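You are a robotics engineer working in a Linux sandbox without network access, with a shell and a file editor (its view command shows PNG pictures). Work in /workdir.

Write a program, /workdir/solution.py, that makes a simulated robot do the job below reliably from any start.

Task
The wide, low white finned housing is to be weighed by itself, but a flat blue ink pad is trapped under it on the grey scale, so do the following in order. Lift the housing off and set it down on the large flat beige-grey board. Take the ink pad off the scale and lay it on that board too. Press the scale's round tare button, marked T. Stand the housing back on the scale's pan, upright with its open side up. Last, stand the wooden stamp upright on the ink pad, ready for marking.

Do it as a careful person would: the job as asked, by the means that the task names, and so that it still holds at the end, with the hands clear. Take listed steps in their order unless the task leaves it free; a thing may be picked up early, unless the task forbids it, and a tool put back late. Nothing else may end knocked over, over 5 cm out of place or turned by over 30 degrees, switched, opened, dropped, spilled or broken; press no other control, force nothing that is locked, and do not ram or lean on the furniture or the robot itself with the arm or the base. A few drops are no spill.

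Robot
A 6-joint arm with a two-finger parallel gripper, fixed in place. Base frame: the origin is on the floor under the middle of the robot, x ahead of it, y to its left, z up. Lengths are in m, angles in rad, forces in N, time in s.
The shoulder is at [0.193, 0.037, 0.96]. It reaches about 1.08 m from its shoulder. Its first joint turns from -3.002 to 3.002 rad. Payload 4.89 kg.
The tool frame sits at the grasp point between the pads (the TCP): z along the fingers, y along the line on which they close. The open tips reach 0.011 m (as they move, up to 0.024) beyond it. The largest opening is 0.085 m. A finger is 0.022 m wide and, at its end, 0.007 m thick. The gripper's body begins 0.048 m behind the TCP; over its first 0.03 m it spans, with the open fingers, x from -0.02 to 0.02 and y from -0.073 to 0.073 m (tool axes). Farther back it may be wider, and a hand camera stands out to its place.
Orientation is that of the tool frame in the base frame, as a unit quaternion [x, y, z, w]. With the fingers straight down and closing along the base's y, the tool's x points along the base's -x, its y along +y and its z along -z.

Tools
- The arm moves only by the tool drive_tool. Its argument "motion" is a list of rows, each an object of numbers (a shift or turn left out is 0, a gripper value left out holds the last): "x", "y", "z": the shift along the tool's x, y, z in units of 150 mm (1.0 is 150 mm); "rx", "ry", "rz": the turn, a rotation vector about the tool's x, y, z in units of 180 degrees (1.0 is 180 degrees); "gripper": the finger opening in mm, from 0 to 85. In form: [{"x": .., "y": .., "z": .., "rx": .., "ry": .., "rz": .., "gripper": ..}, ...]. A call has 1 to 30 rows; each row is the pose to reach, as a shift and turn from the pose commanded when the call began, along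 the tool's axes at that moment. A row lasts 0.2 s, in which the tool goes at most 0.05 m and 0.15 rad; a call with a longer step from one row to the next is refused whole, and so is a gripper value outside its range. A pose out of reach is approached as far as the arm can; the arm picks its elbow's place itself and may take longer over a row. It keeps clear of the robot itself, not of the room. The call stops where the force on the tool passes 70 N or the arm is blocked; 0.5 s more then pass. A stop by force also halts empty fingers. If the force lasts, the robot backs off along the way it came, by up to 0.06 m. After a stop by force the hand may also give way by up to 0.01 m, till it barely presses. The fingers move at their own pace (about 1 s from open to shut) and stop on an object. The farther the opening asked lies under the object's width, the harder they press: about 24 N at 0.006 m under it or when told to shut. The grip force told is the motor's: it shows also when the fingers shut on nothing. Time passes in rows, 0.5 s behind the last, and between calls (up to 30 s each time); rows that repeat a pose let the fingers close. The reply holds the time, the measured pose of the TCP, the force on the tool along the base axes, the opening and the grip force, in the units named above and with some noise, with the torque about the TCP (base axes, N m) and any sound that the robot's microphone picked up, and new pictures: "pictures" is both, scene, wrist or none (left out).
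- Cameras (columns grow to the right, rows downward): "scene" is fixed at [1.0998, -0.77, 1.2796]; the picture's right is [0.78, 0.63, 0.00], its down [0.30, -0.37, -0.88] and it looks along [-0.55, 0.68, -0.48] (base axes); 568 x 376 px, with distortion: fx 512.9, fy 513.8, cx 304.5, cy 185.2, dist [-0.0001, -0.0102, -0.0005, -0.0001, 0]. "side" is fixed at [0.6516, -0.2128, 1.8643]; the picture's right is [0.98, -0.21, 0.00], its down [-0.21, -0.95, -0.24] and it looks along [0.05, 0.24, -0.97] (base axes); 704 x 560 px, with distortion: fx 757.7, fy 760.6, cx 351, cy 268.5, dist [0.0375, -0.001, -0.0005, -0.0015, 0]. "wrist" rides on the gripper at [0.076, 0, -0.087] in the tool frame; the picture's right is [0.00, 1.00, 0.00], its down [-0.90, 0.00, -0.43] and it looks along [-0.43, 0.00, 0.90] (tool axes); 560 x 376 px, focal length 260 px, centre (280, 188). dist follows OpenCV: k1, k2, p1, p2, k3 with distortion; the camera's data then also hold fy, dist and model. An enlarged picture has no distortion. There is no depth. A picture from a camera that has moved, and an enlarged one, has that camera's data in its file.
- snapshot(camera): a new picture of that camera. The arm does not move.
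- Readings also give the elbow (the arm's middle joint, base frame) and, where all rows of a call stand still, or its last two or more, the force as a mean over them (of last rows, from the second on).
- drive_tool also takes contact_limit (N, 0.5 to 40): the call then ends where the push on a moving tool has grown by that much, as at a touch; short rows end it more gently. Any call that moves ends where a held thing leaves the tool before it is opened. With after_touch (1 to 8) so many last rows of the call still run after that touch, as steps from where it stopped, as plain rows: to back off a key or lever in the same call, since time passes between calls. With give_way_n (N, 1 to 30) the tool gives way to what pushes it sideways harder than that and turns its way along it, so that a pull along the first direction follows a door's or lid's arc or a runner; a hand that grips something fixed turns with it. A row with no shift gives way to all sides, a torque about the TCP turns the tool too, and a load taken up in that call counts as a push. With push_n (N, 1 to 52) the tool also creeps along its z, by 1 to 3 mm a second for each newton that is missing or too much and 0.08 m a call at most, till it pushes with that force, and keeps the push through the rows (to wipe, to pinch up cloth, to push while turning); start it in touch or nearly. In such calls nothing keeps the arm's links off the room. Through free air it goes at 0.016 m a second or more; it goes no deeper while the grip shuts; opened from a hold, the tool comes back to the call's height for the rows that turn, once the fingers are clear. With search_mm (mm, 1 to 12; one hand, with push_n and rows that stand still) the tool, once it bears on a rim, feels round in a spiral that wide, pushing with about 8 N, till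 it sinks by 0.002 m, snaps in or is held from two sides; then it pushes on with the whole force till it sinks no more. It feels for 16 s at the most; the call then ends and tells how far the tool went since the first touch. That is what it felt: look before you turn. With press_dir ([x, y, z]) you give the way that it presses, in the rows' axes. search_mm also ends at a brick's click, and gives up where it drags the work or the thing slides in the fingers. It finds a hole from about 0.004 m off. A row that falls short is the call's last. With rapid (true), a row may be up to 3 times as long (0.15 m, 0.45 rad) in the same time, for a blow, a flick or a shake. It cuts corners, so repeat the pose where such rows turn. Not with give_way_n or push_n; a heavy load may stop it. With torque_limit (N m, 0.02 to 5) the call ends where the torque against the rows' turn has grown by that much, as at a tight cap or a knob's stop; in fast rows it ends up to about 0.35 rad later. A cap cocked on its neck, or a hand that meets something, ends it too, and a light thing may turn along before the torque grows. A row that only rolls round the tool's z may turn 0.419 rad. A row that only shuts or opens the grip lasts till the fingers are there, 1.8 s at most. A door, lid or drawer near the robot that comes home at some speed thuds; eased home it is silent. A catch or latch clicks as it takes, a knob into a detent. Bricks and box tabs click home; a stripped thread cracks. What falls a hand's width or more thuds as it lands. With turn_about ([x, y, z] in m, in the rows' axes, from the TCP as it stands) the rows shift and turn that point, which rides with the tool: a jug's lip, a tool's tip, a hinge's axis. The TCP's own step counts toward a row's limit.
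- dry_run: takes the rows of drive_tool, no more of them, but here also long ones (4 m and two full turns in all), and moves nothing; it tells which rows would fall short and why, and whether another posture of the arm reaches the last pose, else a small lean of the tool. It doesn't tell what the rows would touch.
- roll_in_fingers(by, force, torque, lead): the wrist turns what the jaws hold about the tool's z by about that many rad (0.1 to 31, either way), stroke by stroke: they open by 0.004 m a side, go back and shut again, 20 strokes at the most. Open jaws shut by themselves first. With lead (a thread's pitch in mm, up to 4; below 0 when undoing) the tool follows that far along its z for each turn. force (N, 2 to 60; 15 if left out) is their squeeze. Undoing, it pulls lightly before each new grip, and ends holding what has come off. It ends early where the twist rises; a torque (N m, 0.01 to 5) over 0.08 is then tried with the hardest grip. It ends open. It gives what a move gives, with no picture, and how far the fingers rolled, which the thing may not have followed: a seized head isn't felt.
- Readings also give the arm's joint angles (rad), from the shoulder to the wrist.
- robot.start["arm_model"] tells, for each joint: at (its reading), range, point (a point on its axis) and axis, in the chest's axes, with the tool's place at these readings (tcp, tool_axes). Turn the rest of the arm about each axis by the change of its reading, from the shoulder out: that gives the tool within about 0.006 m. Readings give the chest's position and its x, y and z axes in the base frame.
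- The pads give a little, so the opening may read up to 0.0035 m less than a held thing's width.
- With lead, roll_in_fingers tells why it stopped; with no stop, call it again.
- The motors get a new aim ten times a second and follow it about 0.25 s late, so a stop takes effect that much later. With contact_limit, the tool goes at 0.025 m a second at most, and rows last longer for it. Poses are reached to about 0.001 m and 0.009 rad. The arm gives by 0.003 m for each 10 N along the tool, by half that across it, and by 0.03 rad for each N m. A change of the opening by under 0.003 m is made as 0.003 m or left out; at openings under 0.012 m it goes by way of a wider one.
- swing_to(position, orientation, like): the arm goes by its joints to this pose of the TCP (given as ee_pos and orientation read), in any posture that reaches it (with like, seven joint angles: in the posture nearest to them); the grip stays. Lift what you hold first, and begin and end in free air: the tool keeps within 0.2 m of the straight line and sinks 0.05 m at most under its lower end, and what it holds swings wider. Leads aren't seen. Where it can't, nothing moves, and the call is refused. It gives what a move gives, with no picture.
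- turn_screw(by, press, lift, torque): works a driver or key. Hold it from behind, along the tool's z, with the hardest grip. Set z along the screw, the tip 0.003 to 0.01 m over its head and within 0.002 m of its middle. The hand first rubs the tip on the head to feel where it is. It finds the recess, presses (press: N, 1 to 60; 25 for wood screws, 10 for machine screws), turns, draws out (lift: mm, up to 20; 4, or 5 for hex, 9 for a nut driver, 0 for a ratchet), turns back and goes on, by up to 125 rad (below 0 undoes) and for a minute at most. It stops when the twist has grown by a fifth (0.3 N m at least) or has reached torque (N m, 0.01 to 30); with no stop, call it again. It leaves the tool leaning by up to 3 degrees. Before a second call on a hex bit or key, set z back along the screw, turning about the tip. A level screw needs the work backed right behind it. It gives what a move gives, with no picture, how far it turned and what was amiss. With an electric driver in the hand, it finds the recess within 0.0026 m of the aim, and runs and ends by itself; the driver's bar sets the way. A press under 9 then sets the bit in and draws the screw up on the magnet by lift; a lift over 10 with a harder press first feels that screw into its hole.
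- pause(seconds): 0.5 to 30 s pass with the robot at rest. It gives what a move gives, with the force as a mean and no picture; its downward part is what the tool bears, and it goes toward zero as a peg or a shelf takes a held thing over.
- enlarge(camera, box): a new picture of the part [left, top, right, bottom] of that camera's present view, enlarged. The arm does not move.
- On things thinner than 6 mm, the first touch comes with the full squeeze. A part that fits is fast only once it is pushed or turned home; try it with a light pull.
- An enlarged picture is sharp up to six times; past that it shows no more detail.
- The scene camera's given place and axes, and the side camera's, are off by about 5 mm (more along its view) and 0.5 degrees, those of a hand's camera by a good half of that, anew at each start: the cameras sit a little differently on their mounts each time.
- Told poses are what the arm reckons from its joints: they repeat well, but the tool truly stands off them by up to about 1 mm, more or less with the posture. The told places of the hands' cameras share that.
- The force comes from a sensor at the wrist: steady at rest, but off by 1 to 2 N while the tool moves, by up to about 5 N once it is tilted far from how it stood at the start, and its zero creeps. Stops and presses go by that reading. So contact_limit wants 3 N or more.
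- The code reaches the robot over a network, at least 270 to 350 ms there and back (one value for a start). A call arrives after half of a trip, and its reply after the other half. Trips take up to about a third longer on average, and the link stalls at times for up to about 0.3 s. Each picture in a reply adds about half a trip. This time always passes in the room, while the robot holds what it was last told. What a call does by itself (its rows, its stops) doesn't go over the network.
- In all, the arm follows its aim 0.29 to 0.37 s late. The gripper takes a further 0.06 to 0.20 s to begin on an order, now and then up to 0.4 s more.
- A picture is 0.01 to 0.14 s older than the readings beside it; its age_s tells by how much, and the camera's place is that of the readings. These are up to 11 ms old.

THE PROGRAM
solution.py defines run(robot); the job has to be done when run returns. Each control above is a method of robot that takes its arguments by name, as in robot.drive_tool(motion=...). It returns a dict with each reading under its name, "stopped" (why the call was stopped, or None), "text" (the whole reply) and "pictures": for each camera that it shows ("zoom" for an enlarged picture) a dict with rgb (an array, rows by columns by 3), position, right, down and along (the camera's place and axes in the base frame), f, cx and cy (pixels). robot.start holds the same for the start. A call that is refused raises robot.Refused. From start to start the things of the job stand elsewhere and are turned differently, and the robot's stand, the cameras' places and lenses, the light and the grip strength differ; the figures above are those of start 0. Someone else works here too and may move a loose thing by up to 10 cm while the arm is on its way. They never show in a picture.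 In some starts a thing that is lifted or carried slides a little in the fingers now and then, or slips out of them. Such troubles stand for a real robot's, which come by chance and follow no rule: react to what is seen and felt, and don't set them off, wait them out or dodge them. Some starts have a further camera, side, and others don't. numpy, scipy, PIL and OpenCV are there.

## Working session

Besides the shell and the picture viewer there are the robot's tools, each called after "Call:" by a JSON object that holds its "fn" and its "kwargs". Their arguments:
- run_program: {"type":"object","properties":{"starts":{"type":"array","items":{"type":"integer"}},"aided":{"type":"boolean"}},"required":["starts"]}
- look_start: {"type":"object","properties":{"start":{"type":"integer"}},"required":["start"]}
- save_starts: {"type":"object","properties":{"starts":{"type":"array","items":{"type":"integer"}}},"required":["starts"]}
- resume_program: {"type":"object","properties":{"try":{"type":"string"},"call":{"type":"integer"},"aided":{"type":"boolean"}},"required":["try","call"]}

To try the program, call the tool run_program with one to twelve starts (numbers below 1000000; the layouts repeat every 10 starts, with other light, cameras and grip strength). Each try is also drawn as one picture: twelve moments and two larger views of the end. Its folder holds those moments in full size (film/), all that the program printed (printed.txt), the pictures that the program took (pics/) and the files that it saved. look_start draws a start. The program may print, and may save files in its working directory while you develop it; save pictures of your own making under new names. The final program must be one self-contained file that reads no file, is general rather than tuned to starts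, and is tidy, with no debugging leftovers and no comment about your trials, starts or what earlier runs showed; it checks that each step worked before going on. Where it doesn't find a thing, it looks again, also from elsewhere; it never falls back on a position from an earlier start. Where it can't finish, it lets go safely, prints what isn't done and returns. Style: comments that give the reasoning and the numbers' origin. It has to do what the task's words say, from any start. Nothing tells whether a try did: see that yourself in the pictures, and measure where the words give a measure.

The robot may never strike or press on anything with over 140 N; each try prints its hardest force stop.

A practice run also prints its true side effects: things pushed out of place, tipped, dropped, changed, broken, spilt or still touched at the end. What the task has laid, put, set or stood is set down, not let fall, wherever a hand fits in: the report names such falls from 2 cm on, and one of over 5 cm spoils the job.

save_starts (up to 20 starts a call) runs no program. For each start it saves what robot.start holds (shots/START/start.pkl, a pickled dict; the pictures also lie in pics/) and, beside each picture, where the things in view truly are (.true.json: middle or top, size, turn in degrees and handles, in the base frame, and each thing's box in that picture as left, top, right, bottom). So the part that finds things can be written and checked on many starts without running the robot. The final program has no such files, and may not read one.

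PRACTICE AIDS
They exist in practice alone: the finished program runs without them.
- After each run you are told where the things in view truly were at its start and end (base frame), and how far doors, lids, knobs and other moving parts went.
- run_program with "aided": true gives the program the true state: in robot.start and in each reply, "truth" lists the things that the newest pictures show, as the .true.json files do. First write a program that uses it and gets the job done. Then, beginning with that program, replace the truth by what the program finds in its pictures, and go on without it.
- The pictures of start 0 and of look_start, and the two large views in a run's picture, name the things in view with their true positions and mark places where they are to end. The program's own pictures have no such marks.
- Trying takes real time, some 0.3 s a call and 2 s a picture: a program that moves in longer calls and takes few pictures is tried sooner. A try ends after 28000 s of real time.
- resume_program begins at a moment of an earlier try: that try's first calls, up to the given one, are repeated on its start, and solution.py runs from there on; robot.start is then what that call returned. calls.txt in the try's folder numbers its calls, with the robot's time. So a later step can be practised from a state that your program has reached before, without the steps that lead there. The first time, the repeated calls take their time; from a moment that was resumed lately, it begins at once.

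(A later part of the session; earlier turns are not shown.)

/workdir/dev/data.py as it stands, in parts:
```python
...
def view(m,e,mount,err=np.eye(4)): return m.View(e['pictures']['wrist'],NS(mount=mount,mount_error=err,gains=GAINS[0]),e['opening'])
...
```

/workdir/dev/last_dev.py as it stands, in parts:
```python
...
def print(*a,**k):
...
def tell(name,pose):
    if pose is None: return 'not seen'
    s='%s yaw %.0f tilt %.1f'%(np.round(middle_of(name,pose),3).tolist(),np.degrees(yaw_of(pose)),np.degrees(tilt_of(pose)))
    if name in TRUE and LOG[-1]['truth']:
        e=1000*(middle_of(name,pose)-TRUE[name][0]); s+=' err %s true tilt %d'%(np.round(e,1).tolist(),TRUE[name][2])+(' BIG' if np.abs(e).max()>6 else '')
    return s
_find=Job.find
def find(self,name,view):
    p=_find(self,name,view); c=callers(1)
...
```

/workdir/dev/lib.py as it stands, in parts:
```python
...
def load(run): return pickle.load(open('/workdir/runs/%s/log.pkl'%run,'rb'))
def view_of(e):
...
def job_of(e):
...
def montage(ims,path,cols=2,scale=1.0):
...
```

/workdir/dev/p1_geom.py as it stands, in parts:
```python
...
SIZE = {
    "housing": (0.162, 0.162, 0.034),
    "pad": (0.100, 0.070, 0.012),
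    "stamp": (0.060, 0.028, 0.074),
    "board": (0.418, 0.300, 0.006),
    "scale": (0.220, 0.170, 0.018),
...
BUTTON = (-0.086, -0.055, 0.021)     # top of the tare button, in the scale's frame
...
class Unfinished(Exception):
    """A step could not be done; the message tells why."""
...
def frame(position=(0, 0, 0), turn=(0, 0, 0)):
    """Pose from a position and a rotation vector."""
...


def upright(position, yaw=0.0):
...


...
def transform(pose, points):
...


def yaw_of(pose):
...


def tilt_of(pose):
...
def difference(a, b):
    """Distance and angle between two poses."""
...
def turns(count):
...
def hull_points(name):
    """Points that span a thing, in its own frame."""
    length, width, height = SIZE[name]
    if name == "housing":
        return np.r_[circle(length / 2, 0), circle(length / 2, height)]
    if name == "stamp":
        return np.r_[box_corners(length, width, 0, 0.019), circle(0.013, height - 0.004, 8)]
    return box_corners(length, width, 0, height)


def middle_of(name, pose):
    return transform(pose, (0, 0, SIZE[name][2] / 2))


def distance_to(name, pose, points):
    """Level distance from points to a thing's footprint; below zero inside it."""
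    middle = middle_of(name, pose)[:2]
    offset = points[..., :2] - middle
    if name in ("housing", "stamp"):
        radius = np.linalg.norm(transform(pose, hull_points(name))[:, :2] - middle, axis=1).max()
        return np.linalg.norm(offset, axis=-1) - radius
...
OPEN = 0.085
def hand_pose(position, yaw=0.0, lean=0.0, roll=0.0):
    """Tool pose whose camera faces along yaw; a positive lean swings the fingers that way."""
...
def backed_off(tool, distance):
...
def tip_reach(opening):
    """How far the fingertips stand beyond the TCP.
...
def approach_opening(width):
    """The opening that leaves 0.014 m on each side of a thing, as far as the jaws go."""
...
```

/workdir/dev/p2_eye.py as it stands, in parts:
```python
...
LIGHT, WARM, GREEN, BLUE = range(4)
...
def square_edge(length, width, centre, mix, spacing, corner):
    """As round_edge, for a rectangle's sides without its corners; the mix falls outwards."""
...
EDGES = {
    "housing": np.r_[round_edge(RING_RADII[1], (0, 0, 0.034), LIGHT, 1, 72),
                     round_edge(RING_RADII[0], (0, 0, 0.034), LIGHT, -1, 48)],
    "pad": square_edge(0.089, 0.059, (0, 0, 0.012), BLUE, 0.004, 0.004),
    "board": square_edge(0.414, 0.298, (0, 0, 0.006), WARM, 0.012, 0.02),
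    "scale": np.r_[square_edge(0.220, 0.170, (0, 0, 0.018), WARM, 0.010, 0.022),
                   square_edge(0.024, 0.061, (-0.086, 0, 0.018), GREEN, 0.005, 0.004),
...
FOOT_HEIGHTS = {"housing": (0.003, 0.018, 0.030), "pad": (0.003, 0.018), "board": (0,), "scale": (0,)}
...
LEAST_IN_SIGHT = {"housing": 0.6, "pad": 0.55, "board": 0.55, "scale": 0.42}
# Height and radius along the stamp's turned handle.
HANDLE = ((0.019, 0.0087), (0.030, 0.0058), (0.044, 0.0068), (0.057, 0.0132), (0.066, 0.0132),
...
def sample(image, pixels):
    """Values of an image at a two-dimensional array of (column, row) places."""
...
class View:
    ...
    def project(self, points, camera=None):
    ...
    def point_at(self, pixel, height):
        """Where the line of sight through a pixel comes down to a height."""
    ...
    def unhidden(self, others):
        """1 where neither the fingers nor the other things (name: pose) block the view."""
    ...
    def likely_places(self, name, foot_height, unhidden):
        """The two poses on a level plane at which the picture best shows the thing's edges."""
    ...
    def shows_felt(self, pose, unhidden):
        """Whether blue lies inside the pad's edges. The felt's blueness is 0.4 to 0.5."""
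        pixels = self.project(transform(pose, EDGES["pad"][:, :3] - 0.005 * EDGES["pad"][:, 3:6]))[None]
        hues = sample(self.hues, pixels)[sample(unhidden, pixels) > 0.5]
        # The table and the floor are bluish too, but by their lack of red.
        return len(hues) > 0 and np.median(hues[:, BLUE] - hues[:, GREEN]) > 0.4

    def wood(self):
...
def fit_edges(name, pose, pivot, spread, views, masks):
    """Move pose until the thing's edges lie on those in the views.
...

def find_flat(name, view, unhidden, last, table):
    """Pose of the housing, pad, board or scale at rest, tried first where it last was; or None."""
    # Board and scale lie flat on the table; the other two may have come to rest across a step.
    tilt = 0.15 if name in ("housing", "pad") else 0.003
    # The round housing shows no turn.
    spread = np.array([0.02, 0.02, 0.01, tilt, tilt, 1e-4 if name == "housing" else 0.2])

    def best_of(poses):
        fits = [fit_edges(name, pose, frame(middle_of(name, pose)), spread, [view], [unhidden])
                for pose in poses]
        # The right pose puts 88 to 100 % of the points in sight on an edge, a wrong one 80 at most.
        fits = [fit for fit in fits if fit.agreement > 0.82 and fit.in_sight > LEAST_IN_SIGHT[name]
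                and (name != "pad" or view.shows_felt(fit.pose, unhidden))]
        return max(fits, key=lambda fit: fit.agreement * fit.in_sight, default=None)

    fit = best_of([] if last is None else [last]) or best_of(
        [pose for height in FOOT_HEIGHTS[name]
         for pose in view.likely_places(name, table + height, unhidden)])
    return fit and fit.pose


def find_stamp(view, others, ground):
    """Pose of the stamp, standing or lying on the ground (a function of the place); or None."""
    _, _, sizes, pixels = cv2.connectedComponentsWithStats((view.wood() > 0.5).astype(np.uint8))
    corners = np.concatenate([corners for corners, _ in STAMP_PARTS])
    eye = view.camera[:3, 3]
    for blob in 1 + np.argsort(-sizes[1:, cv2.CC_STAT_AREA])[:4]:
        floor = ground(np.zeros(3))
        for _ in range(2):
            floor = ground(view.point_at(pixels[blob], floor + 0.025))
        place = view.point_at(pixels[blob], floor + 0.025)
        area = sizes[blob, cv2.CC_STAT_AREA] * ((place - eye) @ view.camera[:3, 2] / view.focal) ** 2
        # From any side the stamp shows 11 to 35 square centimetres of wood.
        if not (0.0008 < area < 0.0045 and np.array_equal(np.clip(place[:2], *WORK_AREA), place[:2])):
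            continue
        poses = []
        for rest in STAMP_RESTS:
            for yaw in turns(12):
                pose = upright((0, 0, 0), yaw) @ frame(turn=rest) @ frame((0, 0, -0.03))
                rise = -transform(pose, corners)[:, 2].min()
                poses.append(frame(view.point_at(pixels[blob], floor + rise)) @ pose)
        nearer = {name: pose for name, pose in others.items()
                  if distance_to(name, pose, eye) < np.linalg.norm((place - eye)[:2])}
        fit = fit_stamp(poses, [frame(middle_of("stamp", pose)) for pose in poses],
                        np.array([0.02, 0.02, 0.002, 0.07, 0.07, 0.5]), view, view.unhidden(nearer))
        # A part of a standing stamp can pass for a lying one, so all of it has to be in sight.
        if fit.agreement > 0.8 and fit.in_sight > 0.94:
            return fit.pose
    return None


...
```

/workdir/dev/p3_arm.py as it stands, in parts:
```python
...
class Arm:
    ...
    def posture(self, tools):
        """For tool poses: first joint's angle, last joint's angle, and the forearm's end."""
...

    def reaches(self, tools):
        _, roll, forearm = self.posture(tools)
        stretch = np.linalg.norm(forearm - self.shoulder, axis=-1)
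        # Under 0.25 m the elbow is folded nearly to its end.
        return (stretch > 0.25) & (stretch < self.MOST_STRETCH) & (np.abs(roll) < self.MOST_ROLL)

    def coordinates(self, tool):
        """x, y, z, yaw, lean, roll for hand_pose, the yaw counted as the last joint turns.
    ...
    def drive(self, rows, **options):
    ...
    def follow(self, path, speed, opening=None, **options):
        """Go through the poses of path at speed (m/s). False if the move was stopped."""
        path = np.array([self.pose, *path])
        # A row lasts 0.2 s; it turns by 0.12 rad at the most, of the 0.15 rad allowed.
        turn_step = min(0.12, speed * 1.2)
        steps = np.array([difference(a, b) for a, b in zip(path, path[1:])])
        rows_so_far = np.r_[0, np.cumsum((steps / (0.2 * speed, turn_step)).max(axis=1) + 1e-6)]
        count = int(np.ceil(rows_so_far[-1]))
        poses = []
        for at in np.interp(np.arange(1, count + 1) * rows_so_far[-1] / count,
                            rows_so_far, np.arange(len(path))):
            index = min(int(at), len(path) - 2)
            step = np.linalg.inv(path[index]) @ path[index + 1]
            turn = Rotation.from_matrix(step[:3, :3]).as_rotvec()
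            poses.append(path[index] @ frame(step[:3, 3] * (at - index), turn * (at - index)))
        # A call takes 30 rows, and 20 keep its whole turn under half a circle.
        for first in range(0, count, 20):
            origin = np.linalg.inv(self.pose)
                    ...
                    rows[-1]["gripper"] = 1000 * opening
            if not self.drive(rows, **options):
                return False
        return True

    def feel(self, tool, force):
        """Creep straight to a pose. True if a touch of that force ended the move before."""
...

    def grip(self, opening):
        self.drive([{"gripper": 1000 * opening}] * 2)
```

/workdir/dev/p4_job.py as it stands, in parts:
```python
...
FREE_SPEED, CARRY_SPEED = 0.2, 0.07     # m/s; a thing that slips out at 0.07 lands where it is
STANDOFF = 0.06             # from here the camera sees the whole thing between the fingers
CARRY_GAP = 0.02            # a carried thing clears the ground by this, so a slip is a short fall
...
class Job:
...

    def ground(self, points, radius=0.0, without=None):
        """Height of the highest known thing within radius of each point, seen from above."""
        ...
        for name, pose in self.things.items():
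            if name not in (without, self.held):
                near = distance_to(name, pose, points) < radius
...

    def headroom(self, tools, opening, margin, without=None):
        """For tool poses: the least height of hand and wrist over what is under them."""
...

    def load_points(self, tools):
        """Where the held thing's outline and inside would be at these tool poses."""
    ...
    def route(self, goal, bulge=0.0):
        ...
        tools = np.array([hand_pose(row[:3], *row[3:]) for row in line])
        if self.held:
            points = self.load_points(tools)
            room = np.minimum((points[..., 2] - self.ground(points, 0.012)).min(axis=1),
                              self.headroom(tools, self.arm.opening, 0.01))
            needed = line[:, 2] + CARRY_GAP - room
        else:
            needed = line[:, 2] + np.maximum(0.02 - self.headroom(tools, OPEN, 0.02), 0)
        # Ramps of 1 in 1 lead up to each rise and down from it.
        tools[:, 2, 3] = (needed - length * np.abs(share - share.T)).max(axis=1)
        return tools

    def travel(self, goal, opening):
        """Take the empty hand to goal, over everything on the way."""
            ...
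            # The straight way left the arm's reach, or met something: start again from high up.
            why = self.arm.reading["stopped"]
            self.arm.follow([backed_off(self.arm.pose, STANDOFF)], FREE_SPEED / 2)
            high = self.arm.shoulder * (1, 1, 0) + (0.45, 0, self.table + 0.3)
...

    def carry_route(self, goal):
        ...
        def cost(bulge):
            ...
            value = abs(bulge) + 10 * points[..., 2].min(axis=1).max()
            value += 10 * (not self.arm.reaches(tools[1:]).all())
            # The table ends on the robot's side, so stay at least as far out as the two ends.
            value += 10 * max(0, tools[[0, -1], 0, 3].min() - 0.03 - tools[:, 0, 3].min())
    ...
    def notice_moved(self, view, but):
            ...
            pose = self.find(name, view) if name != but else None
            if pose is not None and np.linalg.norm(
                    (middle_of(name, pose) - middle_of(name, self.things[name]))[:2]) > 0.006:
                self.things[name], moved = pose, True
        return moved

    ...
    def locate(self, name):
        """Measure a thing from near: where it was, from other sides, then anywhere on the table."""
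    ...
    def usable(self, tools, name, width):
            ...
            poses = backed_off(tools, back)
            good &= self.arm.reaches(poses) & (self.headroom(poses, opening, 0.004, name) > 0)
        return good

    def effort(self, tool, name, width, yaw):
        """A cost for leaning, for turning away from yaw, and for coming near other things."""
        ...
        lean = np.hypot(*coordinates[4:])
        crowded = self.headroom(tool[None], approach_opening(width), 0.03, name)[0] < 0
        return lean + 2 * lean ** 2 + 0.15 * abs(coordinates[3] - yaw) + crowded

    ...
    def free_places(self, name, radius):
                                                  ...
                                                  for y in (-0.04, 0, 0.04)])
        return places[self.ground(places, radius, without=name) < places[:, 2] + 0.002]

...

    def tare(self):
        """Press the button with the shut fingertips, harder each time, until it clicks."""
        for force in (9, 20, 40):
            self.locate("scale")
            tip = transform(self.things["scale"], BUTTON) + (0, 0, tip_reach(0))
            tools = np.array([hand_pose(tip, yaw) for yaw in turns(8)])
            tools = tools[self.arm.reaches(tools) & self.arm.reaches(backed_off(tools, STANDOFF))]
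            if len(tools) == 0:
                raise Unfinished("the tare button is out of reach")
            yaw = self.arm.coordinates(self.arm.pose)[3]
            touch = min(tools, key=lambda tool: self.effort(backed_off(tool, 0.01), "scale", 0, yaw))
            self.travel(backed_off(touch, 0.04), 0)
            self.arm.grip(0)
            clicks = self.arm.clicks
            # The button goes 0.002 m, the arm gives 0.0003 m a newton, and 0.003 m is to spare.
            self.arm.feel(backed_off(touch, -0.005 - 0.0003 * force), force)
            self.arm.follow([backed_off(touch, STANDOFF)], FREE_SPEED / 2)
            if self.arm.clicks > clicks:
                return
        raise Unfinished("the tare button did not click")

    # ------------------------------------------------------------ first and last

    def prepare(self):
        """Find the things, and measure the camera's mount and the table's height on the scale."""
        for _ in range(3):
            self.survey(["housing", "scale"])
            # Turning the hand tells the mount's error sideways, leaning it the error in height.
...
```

```bash
cd /workdir && python3 - <<'E'
import re
def sub(f,a,b):
    s=open(f).read(); assert s.count(a)==1,(f,a,s.count(a)); open(f,'w').write(s.replace(a,b))
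f='dev/p2_eye.py'
sub(f,'''        """Whether blue lies inside the pad's edges. The felt's blueness is 0.4 to 0.5."""
        pixels = self.project(transform(pose, EDGES["pad"][:, :3] - 0.005 * EDGES["pad"][:, 3:6]))[None]
        hues = sample(self.hues, pixels)[sample(unhidden, pixels) > 0.5]
        # The table and the floor are bluish too, but by their lack of red.
        return len(hues) > 0 and np.median(hues[:, BLUE] - hues[:, GREEN]) > 0.4
''','''        """Whether blue felt lies inside the pad's edges, and its grey rim outside them."""
        def most(outward, test):
            pixels = self.project(transform(pose, EDGES["pad"][:, :3] + outward * EDGES["pad"][:, 3:6]))
            hues = sample(self.hues, pixels[None])[sample(unhidden, pixels[None]) > 0.5]
            # Table and floor are bluish too, but by their lack of red: so blue is set against green.
            return len(hues) > 0 and test(hues[:, BLUE] - hues[:, GREEN]).mean() > 0.8
        # The felt has 0.5 to 0.7 of that, the rim under 0.2.
        return most(-0.005, lambda blue: blue > 0.4) and most(0.003, lambda blue: blue < 0.3)
''')
sub(f,'''square_edge(0.220, 0.170, (0, 0, 0.018), WARM, 0.010, 0.022),''','''square_edge(0.220, 0.170, (0, 0, 0.017), WARM, 0.010, 0.022),''')
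s=open(f).read()
a=s.index('def find_flat'); b=s.index('def find_stamp')
s=s[:a]+'''def find_flat(name, view, unhidden, last, table, ground):
    """Pose of the housing, pad, board or scale at rest, tried first where it last was; or None."""
    def best_of(poses, rise, tilt):
        # The round housing shows no turn.
        spread = np.array([0.02, 0.02, rise, tilt, tilt, 1e-4 if name == "housing" else 0.2])
        fits = [fit_edges(name, pose, frame(middle_of(name, pose)), spread, [view], [unhidden])
                for pose in poses]
        # The right pose puts 88 to 100 % of the points in sight on an edge, a wrong one 80 at most.
        fits = [fit for fit in fits if fit.agreement > 0.82 and fit.in_sight > LEAST_IN_SIGHT[name]
                and (name != "pad" or view.shows_felt(fit.pose, unhidden))]
        return max(fits, key=lambda fit: fit.agreement * fit.in_sight, default=None)

    # Board and scale lie flat on the table; the other two may have come to rest across a step.
    tilt = 0.15 if name in ("housing", "pad") else 0.003
    fit = best_of([] if last is None else [last], 0.01, tilt) or best_of(
        [pose for height in FOOT_HEIGHTS[name]
         for pose in view.likely_places(name, table + height, unhidden)], 0.01, tilt)
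    if fit and tilt_of(fit.pose) > LEVEL:
        # Seen nearly square on, a level thing can pass for a tilted one. Level wins a near tie.
        top = transform(fit.pose, (0, 0, SIZE[name][2]))
        place = view.point_at(view.project(top), ground(top) + SIZE[name][2]) - (0, 0, SIZE[name][2])
        level = best_of([upright(place, yaw_of(fit.pose))], 0.001, 0.003)
        if level and level.agreement > fit.agreement - 0.04:
            fit = level
    return fit and fit.pose


'''+s[b:]
s=s.replace('''# Height and radius along the stamp's turned handle.''','''LEVEL = np.radians(3.5)     # a smaller tilt cannot be told from none in one picture
# Height and radius along the stamp's turned handle.''')
open(f,'w').write(s)

f='dev/p3_arm.py'
sub(f,'''        """Go through the poses of path at speed (m/s). False if the move was stopped."""''',
'''        """Go through the poses of path at speed (m/s). False if the move was stopped or fell short."""''')
sub(f,'''            if not self.drive(rows, **options):
                return False
        return True
''','''            # A pose is reached to 0.001 m and 0.009 rad; far more means that it was out of reach.
            if not self.drive(rows, **options) or np.greater(difference(self.pose, pose), (0.008, 0.028)).any():
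                return False
        return True
''')
sub(f,'''    def grip(self, opening):''','''    def push(self, force):
        """Push along the fingers with that force for 1.6 s, time enough to creep 0.015 m."""
        self.drive([{"z": 0.0}] * 8, push_n=force)

    def grip(self, opening):''')
sub(f,'''    def reaches(self, tools):''','''    def within_reach(self, tools):
        """The poses, drawn in level towards the shoulder as far as they lie out of reach."""
        forearm = self.posture(tools)[2] - self.shoulder
        out = np.linalg.norm(forearm[:, :2], axis=1)
        most = np.sqrt(np.maximum(self.MOST_STRETCH ** 2 - forearm[:, 2] ** 2, 0))
        tools = tools.copy()
        tools[:, :2, 3] -= forearm[:, :2] * np.maximum(1 - most / out, 0)[:, None]
        return tools

    def reaches(self, tools):''')

f='dev/p4_job.py'
sub(f,'''    def ground(self, points, radius=0.0, without=None):''','''    def ground(self, points, radius=0.0, without=()):''')
sub(f,'''            if name not in (without, self.held):''','''            if name not in (*without, self.held):''')
sub(f,'''    def headroom(self, tools, opening, margin, without=None):''','''    def headroom(self, tools, opening, margin, without=()):''')
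sub(f,'''        if self.held:
            points = self.load_points(tools)
            room = np.minimum((points[..., 2] - self.ground(points, 0.012)).min(axis=1),
                              self.headroom(tools, self.arm.opening, 0.01))
            needed = line[:, 2] + CARRY_GAP - room
        else:
            needed = line[:, 2] + np.maximum(0.02 - self.headroom(tools, OPEN, 0.02), 0)
        # Ramps of 1 in 1 lead up to each rise and down from it.
        tools[:, 2, 3] = (needed - length * np.abs(share - share.T)).max(axis=1)
        return tools
''','''        # Drawing a pose in changes what is under it, and raising it changes the reach: so twice.
        for _ in range(2):
            tools = self.arm.within_reach(tools)
            if self.held:
                points = self.load_points(tools)
                rise = CARRY_GAP - np.minimum((points[..., 2] - self.ground(points, 0.012)).min(axis=1),
                                              self.headroom(tools, self.arm.opening, 0.01))
            else:
                rise = np.maximum(0.02 - self.headroom(tools, OPEN, 0.02), 0)
            # Ramps of 1 in 1 lead up to each rise and down from it.
            tools[:, 2, 3] = (tools[:, 2, 3] + rise - length * np.abs(share - share.T)).max(axis=1)
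        return tools
''')
sub(f,'''            why = self.arm.reading["stopped"]
''','''            why = self.arm.reading["stopped"] or "out of reach"
''')
sub(f,'''            value += 10 * (not self.arm.reaches(tools[1:]).all())
''','')
sub(f,'''        if name == "stamp":
            pose = find_stamp(view, {other: pose for other, pose in others.items()
                                     if other in ("housing", self.held)},
                              lambda place: self.ground(place, without=name))
        else:
            pose = find_flat(name, view, view.unhidden(others), last, self.table)
        # Within what one picture can tell, a thing is level and stands on what is under it.
        if pose is not None and tilt_of(pose) < np.radians(3.5):
            middle = middle_of(name, pose)
            pose = upright(middle - (0, 0, SIZE[name][2] / 2), yaw_of(pose))
            floor = self.ground(middle, without=name)
            if abs(pose[2, 3] - floor) < 0.004:
                pose[2, 3] = floor
        return pose
''','''        # Nothing ever rests on the stamp.
        ground = partial(self.ground, without=(name, "stamp"))
        if name == "stamp":
            pose = find_stamp(view, {other: pose for other, pose in others.items()
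                                     if other in ("housing", self.held)}, ground)
        else:
            pose = find_flat(name, view, view.unhidden(others), last, self.table, ground)
        # Within what one picture can tell, a thing is level and stands on what is under it.
        if pose is not None and tilt_of(pose) < LEVEL:
            middle = middle_of(name, pose)
            pose = upright(middle - (0, 0, SIZE[name][2] / 2), yaw_of(pose))
            if abs(pose[2, 3] - ground(middle)) < 0.004:
                pose[2, 3] = ground(middle)
        return pose
''')
sub(f,'''            if pose is not None and np.linalg.norm(
                    (middle_of(name, pose) - middle_of(name, self.things[name]))[:2]) > 0.006:
''','''            # Less than 0.006 m is a passing glance's error; nobody moves a thing by over 0.10 m.
            if pose is not None and 0.006 < np.linalg.norm(
                    (middle_of(name, pose) - middle_of(name, self.things[name]))[:2]) < 0.12:
''')
sub(f,'''self.headroom(poses, opening, 0.004, name)''','''self.headroom(poses, opening, 0.004, [name])''')
sub(f,'''approach_opening(width), 0.03, name)[0]''','''approach_opening(width), 0.03, [name])[0]''')
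sub(f,'''self.ground(places, radius, without=name)''','''self.ground(places, radius, [name])''')
s=open(f).read()
a=s.index('    def tare'); b=s.index('    # ------------------------------------------------------------ first and last')
s=s[:a]+'''    def tare(self):
        """Press the button right down with the shut fingertips; its click tells that it took."""
        for _ in range(3):
            self.locate("scale")
            tip = transform(self.things["scale"], BUTTON) + (0, 0, tip_reach(0))
            tools = np.array([hand_pose(tip, yaw) for yaw in turns(8)])
            tools = tools[self.arm.reaches(tools) & self.arm.reaches(backed_off(tools, STANDOFF))]
            if len(tools) == 0:
                raise Unfinished("the tare button is out of reach")
            yaw = self.arm.coordinates(self.arm.pose)[3]
            touch = min(tools, key=lambda tool: self.effort(backed_off(tool, 0.01), "scale", 0, yaw))
            self.travel(backed_off(touch, 0.04), 0)
            self.arm.grip(0)
            clicks = self.arm.clicks
            self.arm.feel(backed_off(touch, -0.004), 4)
            # A switch takes up to 40 N. It clicks half way down, so one push more follows the click.
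            for force in (12, 25, 45):
                clicked = self.arm.clicks > clicks
                self.arm.push(force)
                if clicked:
                    break
            self.arm.follow([backed_off(touch, STANDOFF)], FREE_SPEED / 2)
            if self.arm.clicks > clicks:
                return
        raise Unfinished("the tare button did not click")

'''+s[b:]
open(f,'w').write(s)
E
cat > dev/build.sh <<'E'
#!/bin/sh
cd /workdir
if [ "$1" = final ]; then cat dev/p1_geom.py dev/p2_eye.py dev/p3_arm.py dev/p4_job.py > solution.py
else cat dev/p1_geom.py dev/p2_eye.py dev/p3_arm.py dev/p4_job.py dev/p5_trace.py $1 > solution.py; fi
python3 -c "import ast;ast.parse(open('solution.py').read())"
E
chmod +x dev/build.sh; dev/build.sh; python3 dev/t2.py | cut -c1-80
```

```text
006_start20 16 look_at<locate [ 0.748 -0.099  0.783] 22 [[0.51, 0.54, 0.59, 0.66
006_start20 17 look_at<locate [ 0.749 -0.11   0.783] 0 [[0.55, 0.58, 0.62, 0.65,
006_start20 18 look_at<locate [ 0.749 -0.11   0.783] 0 [[0.56, 0.57, 0.62, 0.66,
006_start20 19 look_at<locate [ 0.748 -0.109  0.783] 0 [[0.57, 0.59, 0.65, 0.68,
006_start20 20 pick [ 0.748 -0.109  0.783] 0 [[0.57, 0.59, 0.65, 0.68, 0.7], [0.
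006_start20 25 look_at<locate [0.738 0.139 0.771] 0 [[0.58, 0.59, 0.65, 0.68, 0.
006_start20 26 look_at<locate [0.737 0.139 0.771] 0 [[0.56, 0.58, 0.64, 0.67, 0.
006_start20 27 pick [0.738 0.139 0.771] 0 [[0.57, 0.58, 0.65, 0.68, 0.7], [-0.0,
006_start20 31 look_at<locate [0.736 0.22  0.771] 0 [[0.57, 0.59, 0.65, 0.68, 0.
006_start20 32 look_at<locate [0.736 0.22  0.771] 0 [[0.55, 0.57, 0.63, 0.66, 0.
006_start20 35 look_at<locate [0.734 0.22  0.771] 0 [[0.56, 0.58, 0.64, 0.67, 0.
006_start20 43 look_at<locate [0.735 0.219 0.771] 0 [[0.57, 0.59, 0.61, 0.65, 0.
006_start20 45 look_at<locate [0.736 0.22  0.771] 0 [[0.57, 0.58, 0.64, 0.68, 0.
006_start20 56 look_at<locate [0.736 0.219 0.771] 0 [[0.56, 0.59, 0.65, 0.67, 0.
006_start20 57 look_at<locate [0.736 0.22  0.771] 0 [[0.57, 0.59, 0.64, 0.67, 0.
006_start20 61 carry<put [0.736 0.22  0.771] 0 [[0.52, 0.55, 0.62, 0.67, 0.7], [
006_start20 62 look_at<locate [0.736 0.22  0.771] 0 [[0.53, 0.54, 0.59, 0.64, 0.
006_start20 63 look_at<locate [0.736 0.22  0.771] 0 [[0.53, 0.56, 0.61, 0.66, 0.
006_start20 66 look_at<locate<review [0.735 0.22  0.775] 0 [[0.5, 0.53, 0.6, 0.6
006_start20 67 look_at<locate<review [0.736 0.22  0.771] 0 [[0.54, 0.56, 0.61, 0
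006_start20 68 look_at<locate<review [0.736 0.22  0.771] 0 [[0.53, 0.55, 0.6, 0.
006_start21 14 look_at<locate [ 0.699 -0.109  0.783] 0 [[0.57, 0.58, 0.64, 0.67,
006_start21 15 look_at<locate [ 0.7   -0.112  0.783] 0 [[0.55, 0.57, 0.61, 0.65,
006_start21 16 look_at<locate [ 0.7   -0.112  0.783] 0 [[0.54, 0.57, 0.61, 0.65,
006_start21 17 look_at<locate [ 0.698 -0.111  0.783] 0 [[0.57, 0.59, 0.63, 0.68,
006_start21 18 pick [ 0.698 -0.11   0.783] 0 [[0.57, 0.58, 0.65, 0.67, 0.7], [0.
006_start21 25 look_at<locate [0.777 0.169 0.771] 0 [[0.57, 0.58, 0.64, 0.67, 0.
006_start21 26 look_at<locate [0.777 0.169 0.771] 0 [[0.55, 0.56, 0.61, 0.64, 0.
006_start21 27 look_at<locate<tare [0.776 0.17  0.771] 0 [[0.32, 0.34, 0.61, 0.6
006_start21 29 look_at<locate [0.774 0.17  0.771] 0 [[0.56, 0.58, 0.64, 0.67, 0.
006_start21 38 look_at<locate [0.777 0.17  0.771] 0 [[0.57, 0.58, 0.64, 0.67, 0.
```

```bash
cd /workdir && python3 - <<'E'
def sub(f,a,b):
    s=open(f).read(); assert s.count(a)==1,(f,a,s.count(a)); open(f,'w').write(s.replace(a,b))
f='dev/p4_job.py'
sub(f,'''            # Less than 0.006 m is a passing glance's error; nobody moves a thing by over 0.10 m.
            if pose is not None and 0.006 < np.linalg.norm(
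                    (middle_of(name, pose) - middle_of(name, self.things[name]))[:2]) < 0.12:
                self.things[name], moved = pose, True
''','''            if pose is None:
                continue
            shift = np.linalg.norm((middle_of(name, pose) - middle_of(name, self.things[name]))[:2])
            # A passing glance may be 0.006 m off. People move things by 0.10 m at most, and level.
            if 0.006 < shift < 0.12 and tilt_of(pose) < 2 * LEVEL:
                self.things[name], moved = pose, True
''')
E
dev/build.sh
```

```text
(no output)
```

Call:
{"fn": "run_program", "kwargs": {"starts": [21,22,23,24,25,26,27,28,29,30], "aided": true}}

```text
start 21: the program ran to its end; ended at 242 s after 138 calls; force stops 0; side effects: none; picture: runs/008_start21/film.png
truly, at the start (base frame, m): wide downlight housing middle [0.698, -0.11, 0.807], turned -90.0 degrees; grey work board middle [0.693, 0.166, 0.763], turned -176.0 degrees; kitchen scale tare button middle [0.594, -0.165, 0.779], slid to -0.0 (shut 0.0, open 0.002); kitchen scale pan top [0.698, -0.11, 0.778], turned -90.0 degrees; rubber stamp middle [1.053, -0.084, 0.797], turned 73.0 degrees; kitchen scale middle [0.68, -0.11, 0.769], turned -90.0 degrees
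truly, at the end (base frame, m): wide downlight housing middle [0.698, -0.111, 0.795], turned -90.0 degrees; grey work board middle [0.693, 0.166, 0.763], turned -176.0 degrees; ink pad middle [0.775, 0.17, 0.772], turned -116.0 degrees; kitchen scale tare button middle [0.594, -0.165, 0.779], slid to -0.0 (shut 0.0, open 0.002); kitchen scale pan top [0.698, -0.11, 0.778], turned -90.0 degrees; rubber stamp middle [0.776, 0.17, 0.815], turned 64.0 degrees; kitchen scale middle [0.68, -0.11, 0.769], turned -90.0 degrees
truly, parts that move: kitchen scale tare button slides from 0 (shut) to 2 (open) mm: -0 at the start, -0 to 2 on the way, -0 at the end
Done: the housing is on the tared scale, and the stamp stands on the pad on the board.
! time 241.9 pictures 54 cpu 31 table 0.7594

start 22: the program ran to its end; ended at 270 s after 150 calls; force stops 0; side effects: none; picture: runs/008_start22/film.png
truly, at the start (base frame, m): wide downlight housing middle [0.698, -0.21, 0.807], turned -90.0 degrees; grey work board middle [0.641, 0.148, 0.763], turned -8.0 degrees; ink pad middle [0.698, -0.21, 0.784], turned -90.0 degrees; kitchen scale tare button middle [0.594, -0.265, 0.779], slid to -0.0 (shut 0.0, open 0.002); kitchen scale pan top [0.698, -0.21, 0.778], turned -90.0 degrees; rubber stamp middle [0.928, -0.166, 0.797], turned 43.0 degrees; kitchen scale middle [0.68, -0.21, 0.769], turned -90.0 degrees
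truly, at the end (base frame, m): wide downlight housing middle [0.697, -0.208, 0.795], turned -105.0 degrees; grey work board middle [0.641, 0.148, 0.763], turned -8.0 degrees; ink pad middle [0.728, 0.137, 0.772], turned -68.0 degrees; kitchen scale tare button middle [0.594, -0.265, 0.779], slid to -0.0 (shut 0.0, open 0.002); kitchen scale pan top [0.698, -0.21, 0.778], turned -90.0 degrees; rubber stamp middle [0.729, 0.138, 0.815], turned 113.0 degrees; kitchen scale middle [0.68, -0.21, 0.769], turned -90.0 degrees
truly, parts that move: kitchen scale tare button slides from 0 (shut) to 2 (open) mm: -0 at the start, -0 to 2 on the way, -0 at the end
Done: the housing is on the tared scale, and the stamp stands on the pad on the board.
! time 269.8 pictures 60 cpu 41 table 0.7602

start 23: the program ran to its end; ended at 256 s after 144 calls; force stops 0; side effects: none; picture: runs/008_start23/film.png
truly, at the start (base frame, m): wide downlight housing middle [0.698, -0.16, 0.807], turned -90.0 degrees; grey work board middle [0.629, 0.147, 0.763], turned -166.0 degrees; kitchen scale tare button middle [0.594, -0.215, 0.779], slid to -0.0 (shut 0.0, open 0.002); kitchen scale pan top [0.698, -0.16, 0.778], turned -90.0 degrees; rubber stamp middle [0.921, 0.0, 0.797], turned 15.0 degrees; kitchen scale middle [0.68, -0.16, 0.769], turned -90.0 degrees
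truly, at the end (base frame, m): wide downlight housing middle [0.697, -0.16, 0.795], turned -71.0 degrees; grey work board middle [0.629, 0.147, 0.763], turned -166.0 degrees; ink pad middle [0.711, 0.167, 0.772], turned -106.0 degrees; kitchen scale tare button middle [0.594, -0.215, 0.779], slid to -0.0 (shut 0.0, open 0.002); kitchen scale pan top [0.698, -0.16, 0.778], turned -90.0 degrees; rubber stamp middle [0.708, 0.167, 0.815], turned 74.0 degrees; kitchen scale middle [0.68, -0.16, 0.769], turned -90.0 degrees
truly, parts that move: kitchen scale tare button slides from 0 (shut) to 2 (open) mm: -0 at the start, -0 to 2 on the way, -0 at the end
Done: the housing is on the tared scale, and the stamp stands on the pad on the board.
! time 255.3 pictures 57 cpu 36 table 0.7598

start 24: the program ran to its end; ended at 313 s after 171 calls; force stops 0; side effects: none; picture: runs/008_start24/film.png
truly, at the start (base frame, m): wide downlight housing middle [0.648, -0.21, 0.807], turned -90.0 degrees; grey work board middle [0.724, 0.122, 0.763], turned 17.0 degrees; kitchen scale tare button middle [0.544, -0.265, 0.779], slid to -0.0 (shut 0.0, open 0.002); kitchen scale pan top [0.648, -0.21, 0.778], turned -90.0 degrees; rubber stamp middle [1.044, -0.298, 0.797], turned -36.0 degrees
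truly, at the end (base frame, m): wide downlight housing middle [0.648, -0.21, 0.795], turned -108.0 degrees; grey work board middle [0.724, 0.122, 0.763], turned 17.0 degrees; ink pad middle [0.644, 0.098, 0.772], turned -103.0 degrees; kitchen scale tare button middle [0.544, -0.265, 0.779], slid to -0.0 (shut 0.0, open 0.002); kitchen scale pan top [0.648, -0.21, 0.778], turned -90.0 degrees; rubber stamp middle [0.643, 0.097, 0.815], turned 77.0 degrees; kitchen scale middle [0.63, -0.21, 0.769], turned -90.0 degrees
truly, parts that move: kitchen scale tare button slides from 0 (shut) to 2 (open) mm: -0 at the start, -0 to 2 on the way, -0 at the end
! 111.5 carry<put  stopped in row 6: the held thing left the tool; the commanded pose is 
Done: the housing is on the tared scale, and the stamp stands on the pad on the board.
! time 312.0 pictures 67 cpu 40 table 0.7592

start 25: the program ran to its end; ended at 279 s after 144 calls; force stops 0; side effects: none; picture: runs/008_start25/film.png
truly, at the start (base frame, m): wide downlight housing middle [0.698, -0.16, 0.807], turned -90.0 degrees; grey work board middle [0.614, 0.179, 0.763], turned -3.0 degrees; kitchen scale tare button middle [0.594, -0.215, 0.779], slid to -0.0 (shut 0.0, open 0.002); kitchen scale pan top [0.698, -0.16, 0.778], turned -90.0 degrees; rubber stamp middle [0.78, -0.036, 0.797], turned -21.0 degrees
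truly, at the end (base frame, m): wide downlight housing middle [0.697, -0.161, 0.795], turned -92.0 degrees; grey work board middle [0.614, 0.179, 0.763], turned -3.0 degrees; ink pad middle [0.701, 0.175, 0.772], turned -62.0 degrees; kitchen scale tare button middle [0.594, -0.215, 0.779], slid to -0.0 (shut 0.0, open 0.002); kitchen scale pan top [0.698, -0.16, 0.778], turned -90.0 degrees; rubber stamp middle [0.701, 0.175, 0.815], turned -62.0 degrees; kitchen scale middle [0.68, -0.16, 0.769], turned -90.0 degrees
truly, parts that move: kitchen scale tare button slides from 0 (shut) to 2 (open) mm: -0 at the start, -0 to 2 on the way, -0 at the end
! not seen locate board 53
Done: the housing is on the tared scale, and the stamp stands on the pad on the board.
! time 277.7 pictures 57 cpu 45 table 0.7597

start 26: the program ran to its end; ended at 270 s after 150 calls; force stops 0; side effects: none; picture: runs/008_start26/film.png
truly, at the start (base frame, m): wide downlight housing middle [0.698, -0.16, 0.807], turned -90.0 degrees; grey work board middle [0.61, 0.164, 0.763], turned 93.0 degrees; kitchen scale tare button middle [0.594, -0.215, 0.779], slid to -0.0 (shut 0.0, open 0.002); kitchen scale pan top [0.698, -0.16, 0.778], turned -90.0 degrees; rubber stamp middle [0.995, -0.102, 0.797], turned 10.0 degrees
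truly, at the end (base frame, m): wide downlight housing middle [0.697, -0.159, 0.795], turned -90.0 degrees; grey work board middle [0.61, 0.164, 0.763], turned 93.0 degrees; ink pad middle [0.614, 0.083, 0.772], turned -87.0 degrees; kitchen scale tare button middle [0.594, -0.215, 0.779], slid to -0.0 (shut 0.0, open 0.002); kitchen scale pan top [0.698, -0.16, 0.778], turned -90.0 degrees; rubber stamp middle [0.614, 0.082, 0.815], turned -86.0 degrees; kitchen scale middle [0.68, -0.16, 0.769], turned -90.0 degrees
truly, parts that move: kitchen scale tare button slides from 0 (shut) to 2 (open) mm: -0 at the start, -0 to 2 on the way, -0 at the end
Done: the housing is on the tared scale, and the stamp stands on the pad on the board.
! time 269.3 pictures 60 cpu 40 table 0.7588

start 27: the program ran to its end; ended at 278 s after 150 calls; force stops 0; side effects: none; picture: runs/008_start27/film.png
truly, at the start (base frame, m): wide downlight housing middle [0.748, -0.16, 0.807], turned -90.0 degrees; grey work board middle [0.607, 0.21, 0.763], turned 179.0 degrees; kitchen scale tare button middle [0.644, -0.215, 0.779], slid to -0.0 (shut 0.0, open 0.002); kitchen scale pan top [0.748, -0.16, 0.778], turned -90.0 degrees; rubber stamp middle [0.849, -0.015, 0.797], turned -94.0 degrees
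truly, at the end (base frame, m): wide downlight housing middle [0.747, -0.16, 0.795], turned -90.0 degrees; grey work board middle [0.607, 0.21, 0.763], turned 179.0 degrees; ink pad middle [0.689, 0.21, 0.772], turned -60.0 degrees; kitchen scale tare button middle [0.644, -0.215, 0.779], slid to -0.0 (shut 0.0, open 0.002); kitchen scale pan top [0.748, -0.16, 0.778], turned -90.0 degrees; rubber stamp middle [0.69, 0.209, 0.815], turned -60.0 degrees; kitchen scale middle [0.73, -0.16, 0.769], turned -90.0 degrees
truly, parts that move: kitchen scale tare button slides from 0 (shut) to 2 (open) mm: -0 at the start, -0 to 2 on the way, -0 at the end
! noticed pad 50
! noticed pad 51
Done: the housing is on the tared scale, and the stamp stands on the pad on the board.
! time 277.7 pictures 60 cpu 38 table 0.7607

start 28: the program ran to its end; ended at 298 s after 162 calls; force stops 0; side effects: none; picture: runs/008_start28/film.png
truly, at the start (base frame, m): wide downlight housing middle [0.648, -0.21, 0.807], turned -90.0 degrees; grey work board middle [0.765, 0.129, 0.763], turned 105.0 degrees; kitchen scale tare button middle [0.544, -0.265, 0.779], slid to -0.0 (shut 0.0, open 0.002); kitchen scale pan top [0.648, -0.21, 0.778], turned -90.0 degrees; rubber stamp middle [0.886, -0.336, 0.797], turned -62.0 degrees; kitchen scale middle [0.63, -0.21, 0.769], turned -90.0 degrees
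truly, at the end (base frame, m): wide downlight housing middle [0.648, -0.211, 0.795], turned -108.0 degrees; grey work board middle [0.765, 0.129, 0.763], turned 105.0 degrees; ink pad middle [0.787, 0.049, 0.772], turned -105.0 degrees; kitchen scale tare button middle [0.544, -0.265, 0.779], slid to -0.0 (shut 0.0, open 0.002); kitchen scale pan top [0.648, -0.21, 0.778], turned -90.0 degrees; rubber stamp middle [0.787, 0.047, 0.815], turned -107.0 degrees; kitchen scale middle [0.63, -0.21, 0.769], turned -90.0 degrees
truly, parts that move: kitchen scale tare button slides from 0 (shut) to 2 (open) mm: -0 at the start, -0 to 2 on the way, -0 at the end
Done: the housing is on the tared scale, and the stamp stands on the pad on the board.
! time 297.5 pictures 64 cpu 40 table 0.7597

start 29: the program ran to its end; ended at 271 s after 146 calls; force stops 0; side effects: none; picture: runs/008_start29/film.png
truly, at the start (base frame, m): wide downlight housing middle [0.648, -0.21, 0.807], turned -90.0 degrees; grey work board middle [0.707, 0.108, 0.763], turned -88.0 degrees; kitchen scale tare button middle [0.544, -0.265, 0.779], slid to -0.0 (shut 0.0, open 0.002); kitchen scale pan top [0.648, -0.21, 0.778], turned -90.0 degrees; rubber stamp middle [0.788, -0.168, 0.797], turned 7.0 degrees; kitchen scale middle [0.63, -0.21, 0.769], turned -90.0 degrees
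truly, at the end (base frame, m): wide downlight housing middle [0.649, -0.21, 0.795], turned -90.0 degrees; grey work board middle [0.707, 0.108, 0.763], turned -88.0 degrees; ink pad middle [0.712, 0.02, 0.772], turned -87.0 degrees; kitchen scale tare button middle [0.544, -0.265, 0.779], slid to -0.0 (shut 0.0, open 0.002); kitchen scale pan top [0.648, -0.21, 0.778], turned -90.0 degrees; rubber stamp middle [0.709, 0.02, 0.815], turned 92.0 degrees; kitchen scale middle [0.63, -0.21, 0.769], turned -90.0 degrees
truly, parts that move: kitchen scale tare button slides from 0 (shut) to 2 (open) mm: -0 at the start, -0 to 2 on the way, -0 at the end
! not seen locate board 17
Done: the housing is on the tared scale, and the stamp stands on the pad on the board.
! time 270.4 pictures 58 cpu 46 table 0.7598

start 30: the program ran to its end; ended at 279 s after 152 calls; force stops 0; side effects: none; picture: runs/008_start30/film.png
truly, at the start (base frame, m): wide downlight housing middle [0.748, -0.11, 0.807], turned -90.0 degrees; grey work board middle [0.649, 0.207, 0.763], turned 6.0 degrees; kitchen scale tare button middle [0.644, -0.165, 0.779], slid to -0.0 (shut 0.0, open 0.002); kitchen scale pan top [0.748, -0.11, 0.778], turned -90.0 degrees; rubber stamp middle [0.986, -0.245, 0.797], turned -32.0 degrees; kitchen scale middle [0.73, -0.11, 0.769], turned -90.0 degrees
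truly, at the end (base frame, m): wide downlight housing middle [0.749, -0.11, 0.795], turned -87.0 degrees; grey work board middle [0.649, 0.207, 0.763], turned 7.0 degrees; ink pad middle [0.735, 0.218, 0.772], turned -113.0 degrees; kitchen scale tare button middle [0.644, -0.165, 0.779], slid to -0.0 (shut 0.0, open 0.002); kitchen scale pan top [0.748, -0.11, 0.778], turned -90.0 degrees; rubber stamp middle [0.734, 0.219, 0.815], turned -113.0 degrees; kitchen scale middle [0.73, -0.11, 0.769], turned -90.0 degrees
truly, parts that move: kitchen scale tare button slides from 0 (shut) to 2 (open) mm: -0 at the start, -0 to 2 on the way, -0 at the end
Done: the housing is on the tared scale, and the stamp stands on the pad on the board.
! time 278.1 pictures 61 cpu 37 table 0.7597
```

```bash
cd /workdir && grep -H -E "BIG|not seen" runs/008_*/trace.txt | grep -v "survey stamp not seen" | cut -c1-190; grep -B3 -A3 "! noticed" runs/008_start27/trace.txt | cut -c1-180; grep -A8 "feel<tare" runs/008_start2[12]/trace.txt | cut -c1-170
```

```text
runs/008_start21/trace.txt:          survey scale [0.68, -0.109, 0.775] yaw 0 tilt 0.0 err [-0.4, 0.7, 6.1] true tilt 0 BIG
runs/008_start22/trace.txt:          survey scale [0.679, -0.208, 0.776] yaw 0 tilt 0.0 err [-1.0, 2.2, 6.6] true tilt 0 BIG
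runs/008_start23/trace.txt:          survey housing [0.7, -0.167, 0.804] yaw 0 tilt 0.0 err [1.7, -6.7, -2.7] true tilt 0 BIG
runs/008_start25/trace.txt:          locate board not seen
runs/008_start25/trace.txt:! not seen locate board 53
runs/008_start27/trace.txt:          survey scale [0.731, -0.158, 0.776] yaw 0 tilt 0.0 err [0.6, 2.2, 7.0] true tilt 0 BIG
runs/008_start27/trace.txt:          notice_moved pad [0.695, 0.204, 0.783] yaw 120 tilt 0.0 err [6.1, -6.0, 11.3] true tilt 0 BIG
runs/008_start28/trace.txt:          survey housing [0.645, -0.214, 0.813] yaw 0 tilt 0.0 err [-2.7, -3.6, 6.5] true tilt 0 BIG
runs/008_start28/trace.txt:          survey scale [0.627, -0.211, 0.779] yaw 0 tilt 0.0 err [-2.6, -0.9, 10.4] true tilt 0 BIG
runs/008_start29/trace.txt:          locate board not seen
runs/008_start29/trace.txt:! not seen locate board 17
       picture 50 carry<put
          held stamp [0.701, 0.193, 0.835] yaw -63 tilt 0.5 err [0.3, -0.0, 0.2] true tilt 0 change 1.8 mm 1.1 deg
          notice_moved pad [0.695, 0.204, 0.783] yaw 120 tilt 0.0 err [6.1, -6.0, 11.3] true tilt 0 BIG
! noticed pad 50
 248.3 carry<put                    [0.695, 0.203, 0.87, 2.877, -0.01, -0.003] Fz -0.8 op 0.0264  
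       picture 51 carry<put
          held stamp [0.695, 0.203, 0.845] yaw -59 tilt 1.5 err [-0.9, 0.3, 1.0] true tilt 1 change 1.6 mm 1.2 deg
          notice_moved pad [0.69, 0.21, 0.773] yaw 120 tilt 0.0 err [0.8, -0.2, 0.7] true tilt 0
! noticed pad 51
 251.2 carry<put                    [0.689, 0.21, 0.86, 2.877, -0.003, 0.006] Fz -0.5 op 0.0264  
       picture 52 carry<put
          held stamp [0.689, 0.209, 0.835] yaw -59 tilt 0.9 err [-0.7, 0.4, -0.2] true tilt 1 change 1.7 mm 1.2 deg
runs/008_start21/trace.txt: 127.2 feel<tare                    [0.594, -0.166, 0.803, 0.789, -0.002, -0.006] Fz 2.4 op 0.0 click stopped in row 12: the force on the tool 
runs/008_start21/trace.txt- 129.8 push<tare                    [0.594, -0.166, 0.802, 0.789, 0.0, -0.004] Fz 9.8 op 0.0  
runs/008_start21/trace.txt- 131.6 tare                         [0.595, -0.166, 0.86, 0.784, -0.002, 0.001] Fz -0.6 op 0.0  
runs/008_start21/trace.txt- 133.6 travel<look_at<locate        [0.698, -0.093, 0.974, 0.781, -0.004, 0.006] Fz -0.7 op 0.0853  
runs/008_start21/trace.txt-       picture 28 look_at<locate
runs/008_start21/trace.txt-          locate scale [0.68, -0.111, 0.768] yaw 0 tilt 0.0 err [0.1, -1.1, -0.6] true tilt 0
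runs/008_start21/trace.txt- 136.5 travel<look_at<locate        [0.626, 0.177, 0.97, 0.781, 0.004, -0.006] Fz -0.1 op 0.0853  
runs/008_start21/trace.txt-       picture 29 look_at<locate
runs/008_start21/trace.txt-          locate housing [0.606, 0.157, 0.782] yaw 4 tilt 0.0 err [0.1, -1.0, -0.6] true tilt 0
--
runs/008_start22/trace.txt: 138.7 feel<tare                    [0.595, -0.263, 0.803, -1.572, -0.001, 0.001] Fz 2.0 op 0.0 click stopped in row 12: the force on the tool 
runs/008_start22/trace.txt- 141.3 push<tare                    [0.595, -0.263, 0.802, -1.572, -0.0, 0.003] Fz 11.6 op 0.0  
runs/008_start22/trace.txt- 143.1 tare                         [0.595, -0.264, 0.86, -1.572, -0.001, 0.001] Fz -0.4 op 0.0  
runs/008_start22/trace.txt- 144.9 travel<look_at<locate        [0.68, -0.233, 0.976, -1.574, 0.003, 0.0] Fz -0.5 op 0.0852  
runs/008_start22/trace.txt-       picture 30 look_at<locate
runs/008_start22/trace.txt-          locate scale [0.68, -0.208, 0.769] yaw 0 tilt 0.0 err [0.4, 1.6, 0.2] true tilt 0
runs/008_start22/trace.txt- 148.4 travel<look_at<locate        [0.556, 0.132, 0.972, -1.574, 0.004, -0.001] Fz -0.4 op 0.0852  
runs/008_start22/trace.txt-       picture 31 look_at<locate
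runs/008_start22/trace.txt-          locate housing [0.558, 0.161, 0.783] yaw -8 tilt 0.0 err [0.2, 0.7, 0.2] true tilt 0
```

```bash
cd /workdir && cat > dev/t1.py <<'E'
from lib import *
a=load('008_start25'); b=load('008_start29'); c=load('008_start27')
montage([a[53]['picture']['rgb'],b[17]['picture']['rgb'],c[50]['picture']['rgb'],c[51]['picture']['rgb']],'/tmp/m.png')
for e in (a[53],b[17]):
    j=job_of(e); v=view_of(e); m=v.unhidden({k:q for k,q in j.things.items() if k!='board'})
    p=j.things['board']
    print(fit_edges('board',p,frame(middle_of('board',p)),np.array([.02,.02,.01,.003,.003,.2]),[v],[m])[1:])
E
python3 dev/t1.py
```

```text
(np.float64(0.7796610169491526), np.float64(1.0))
(np.float64(0.8050847457627118), np.float64(1.0))
```

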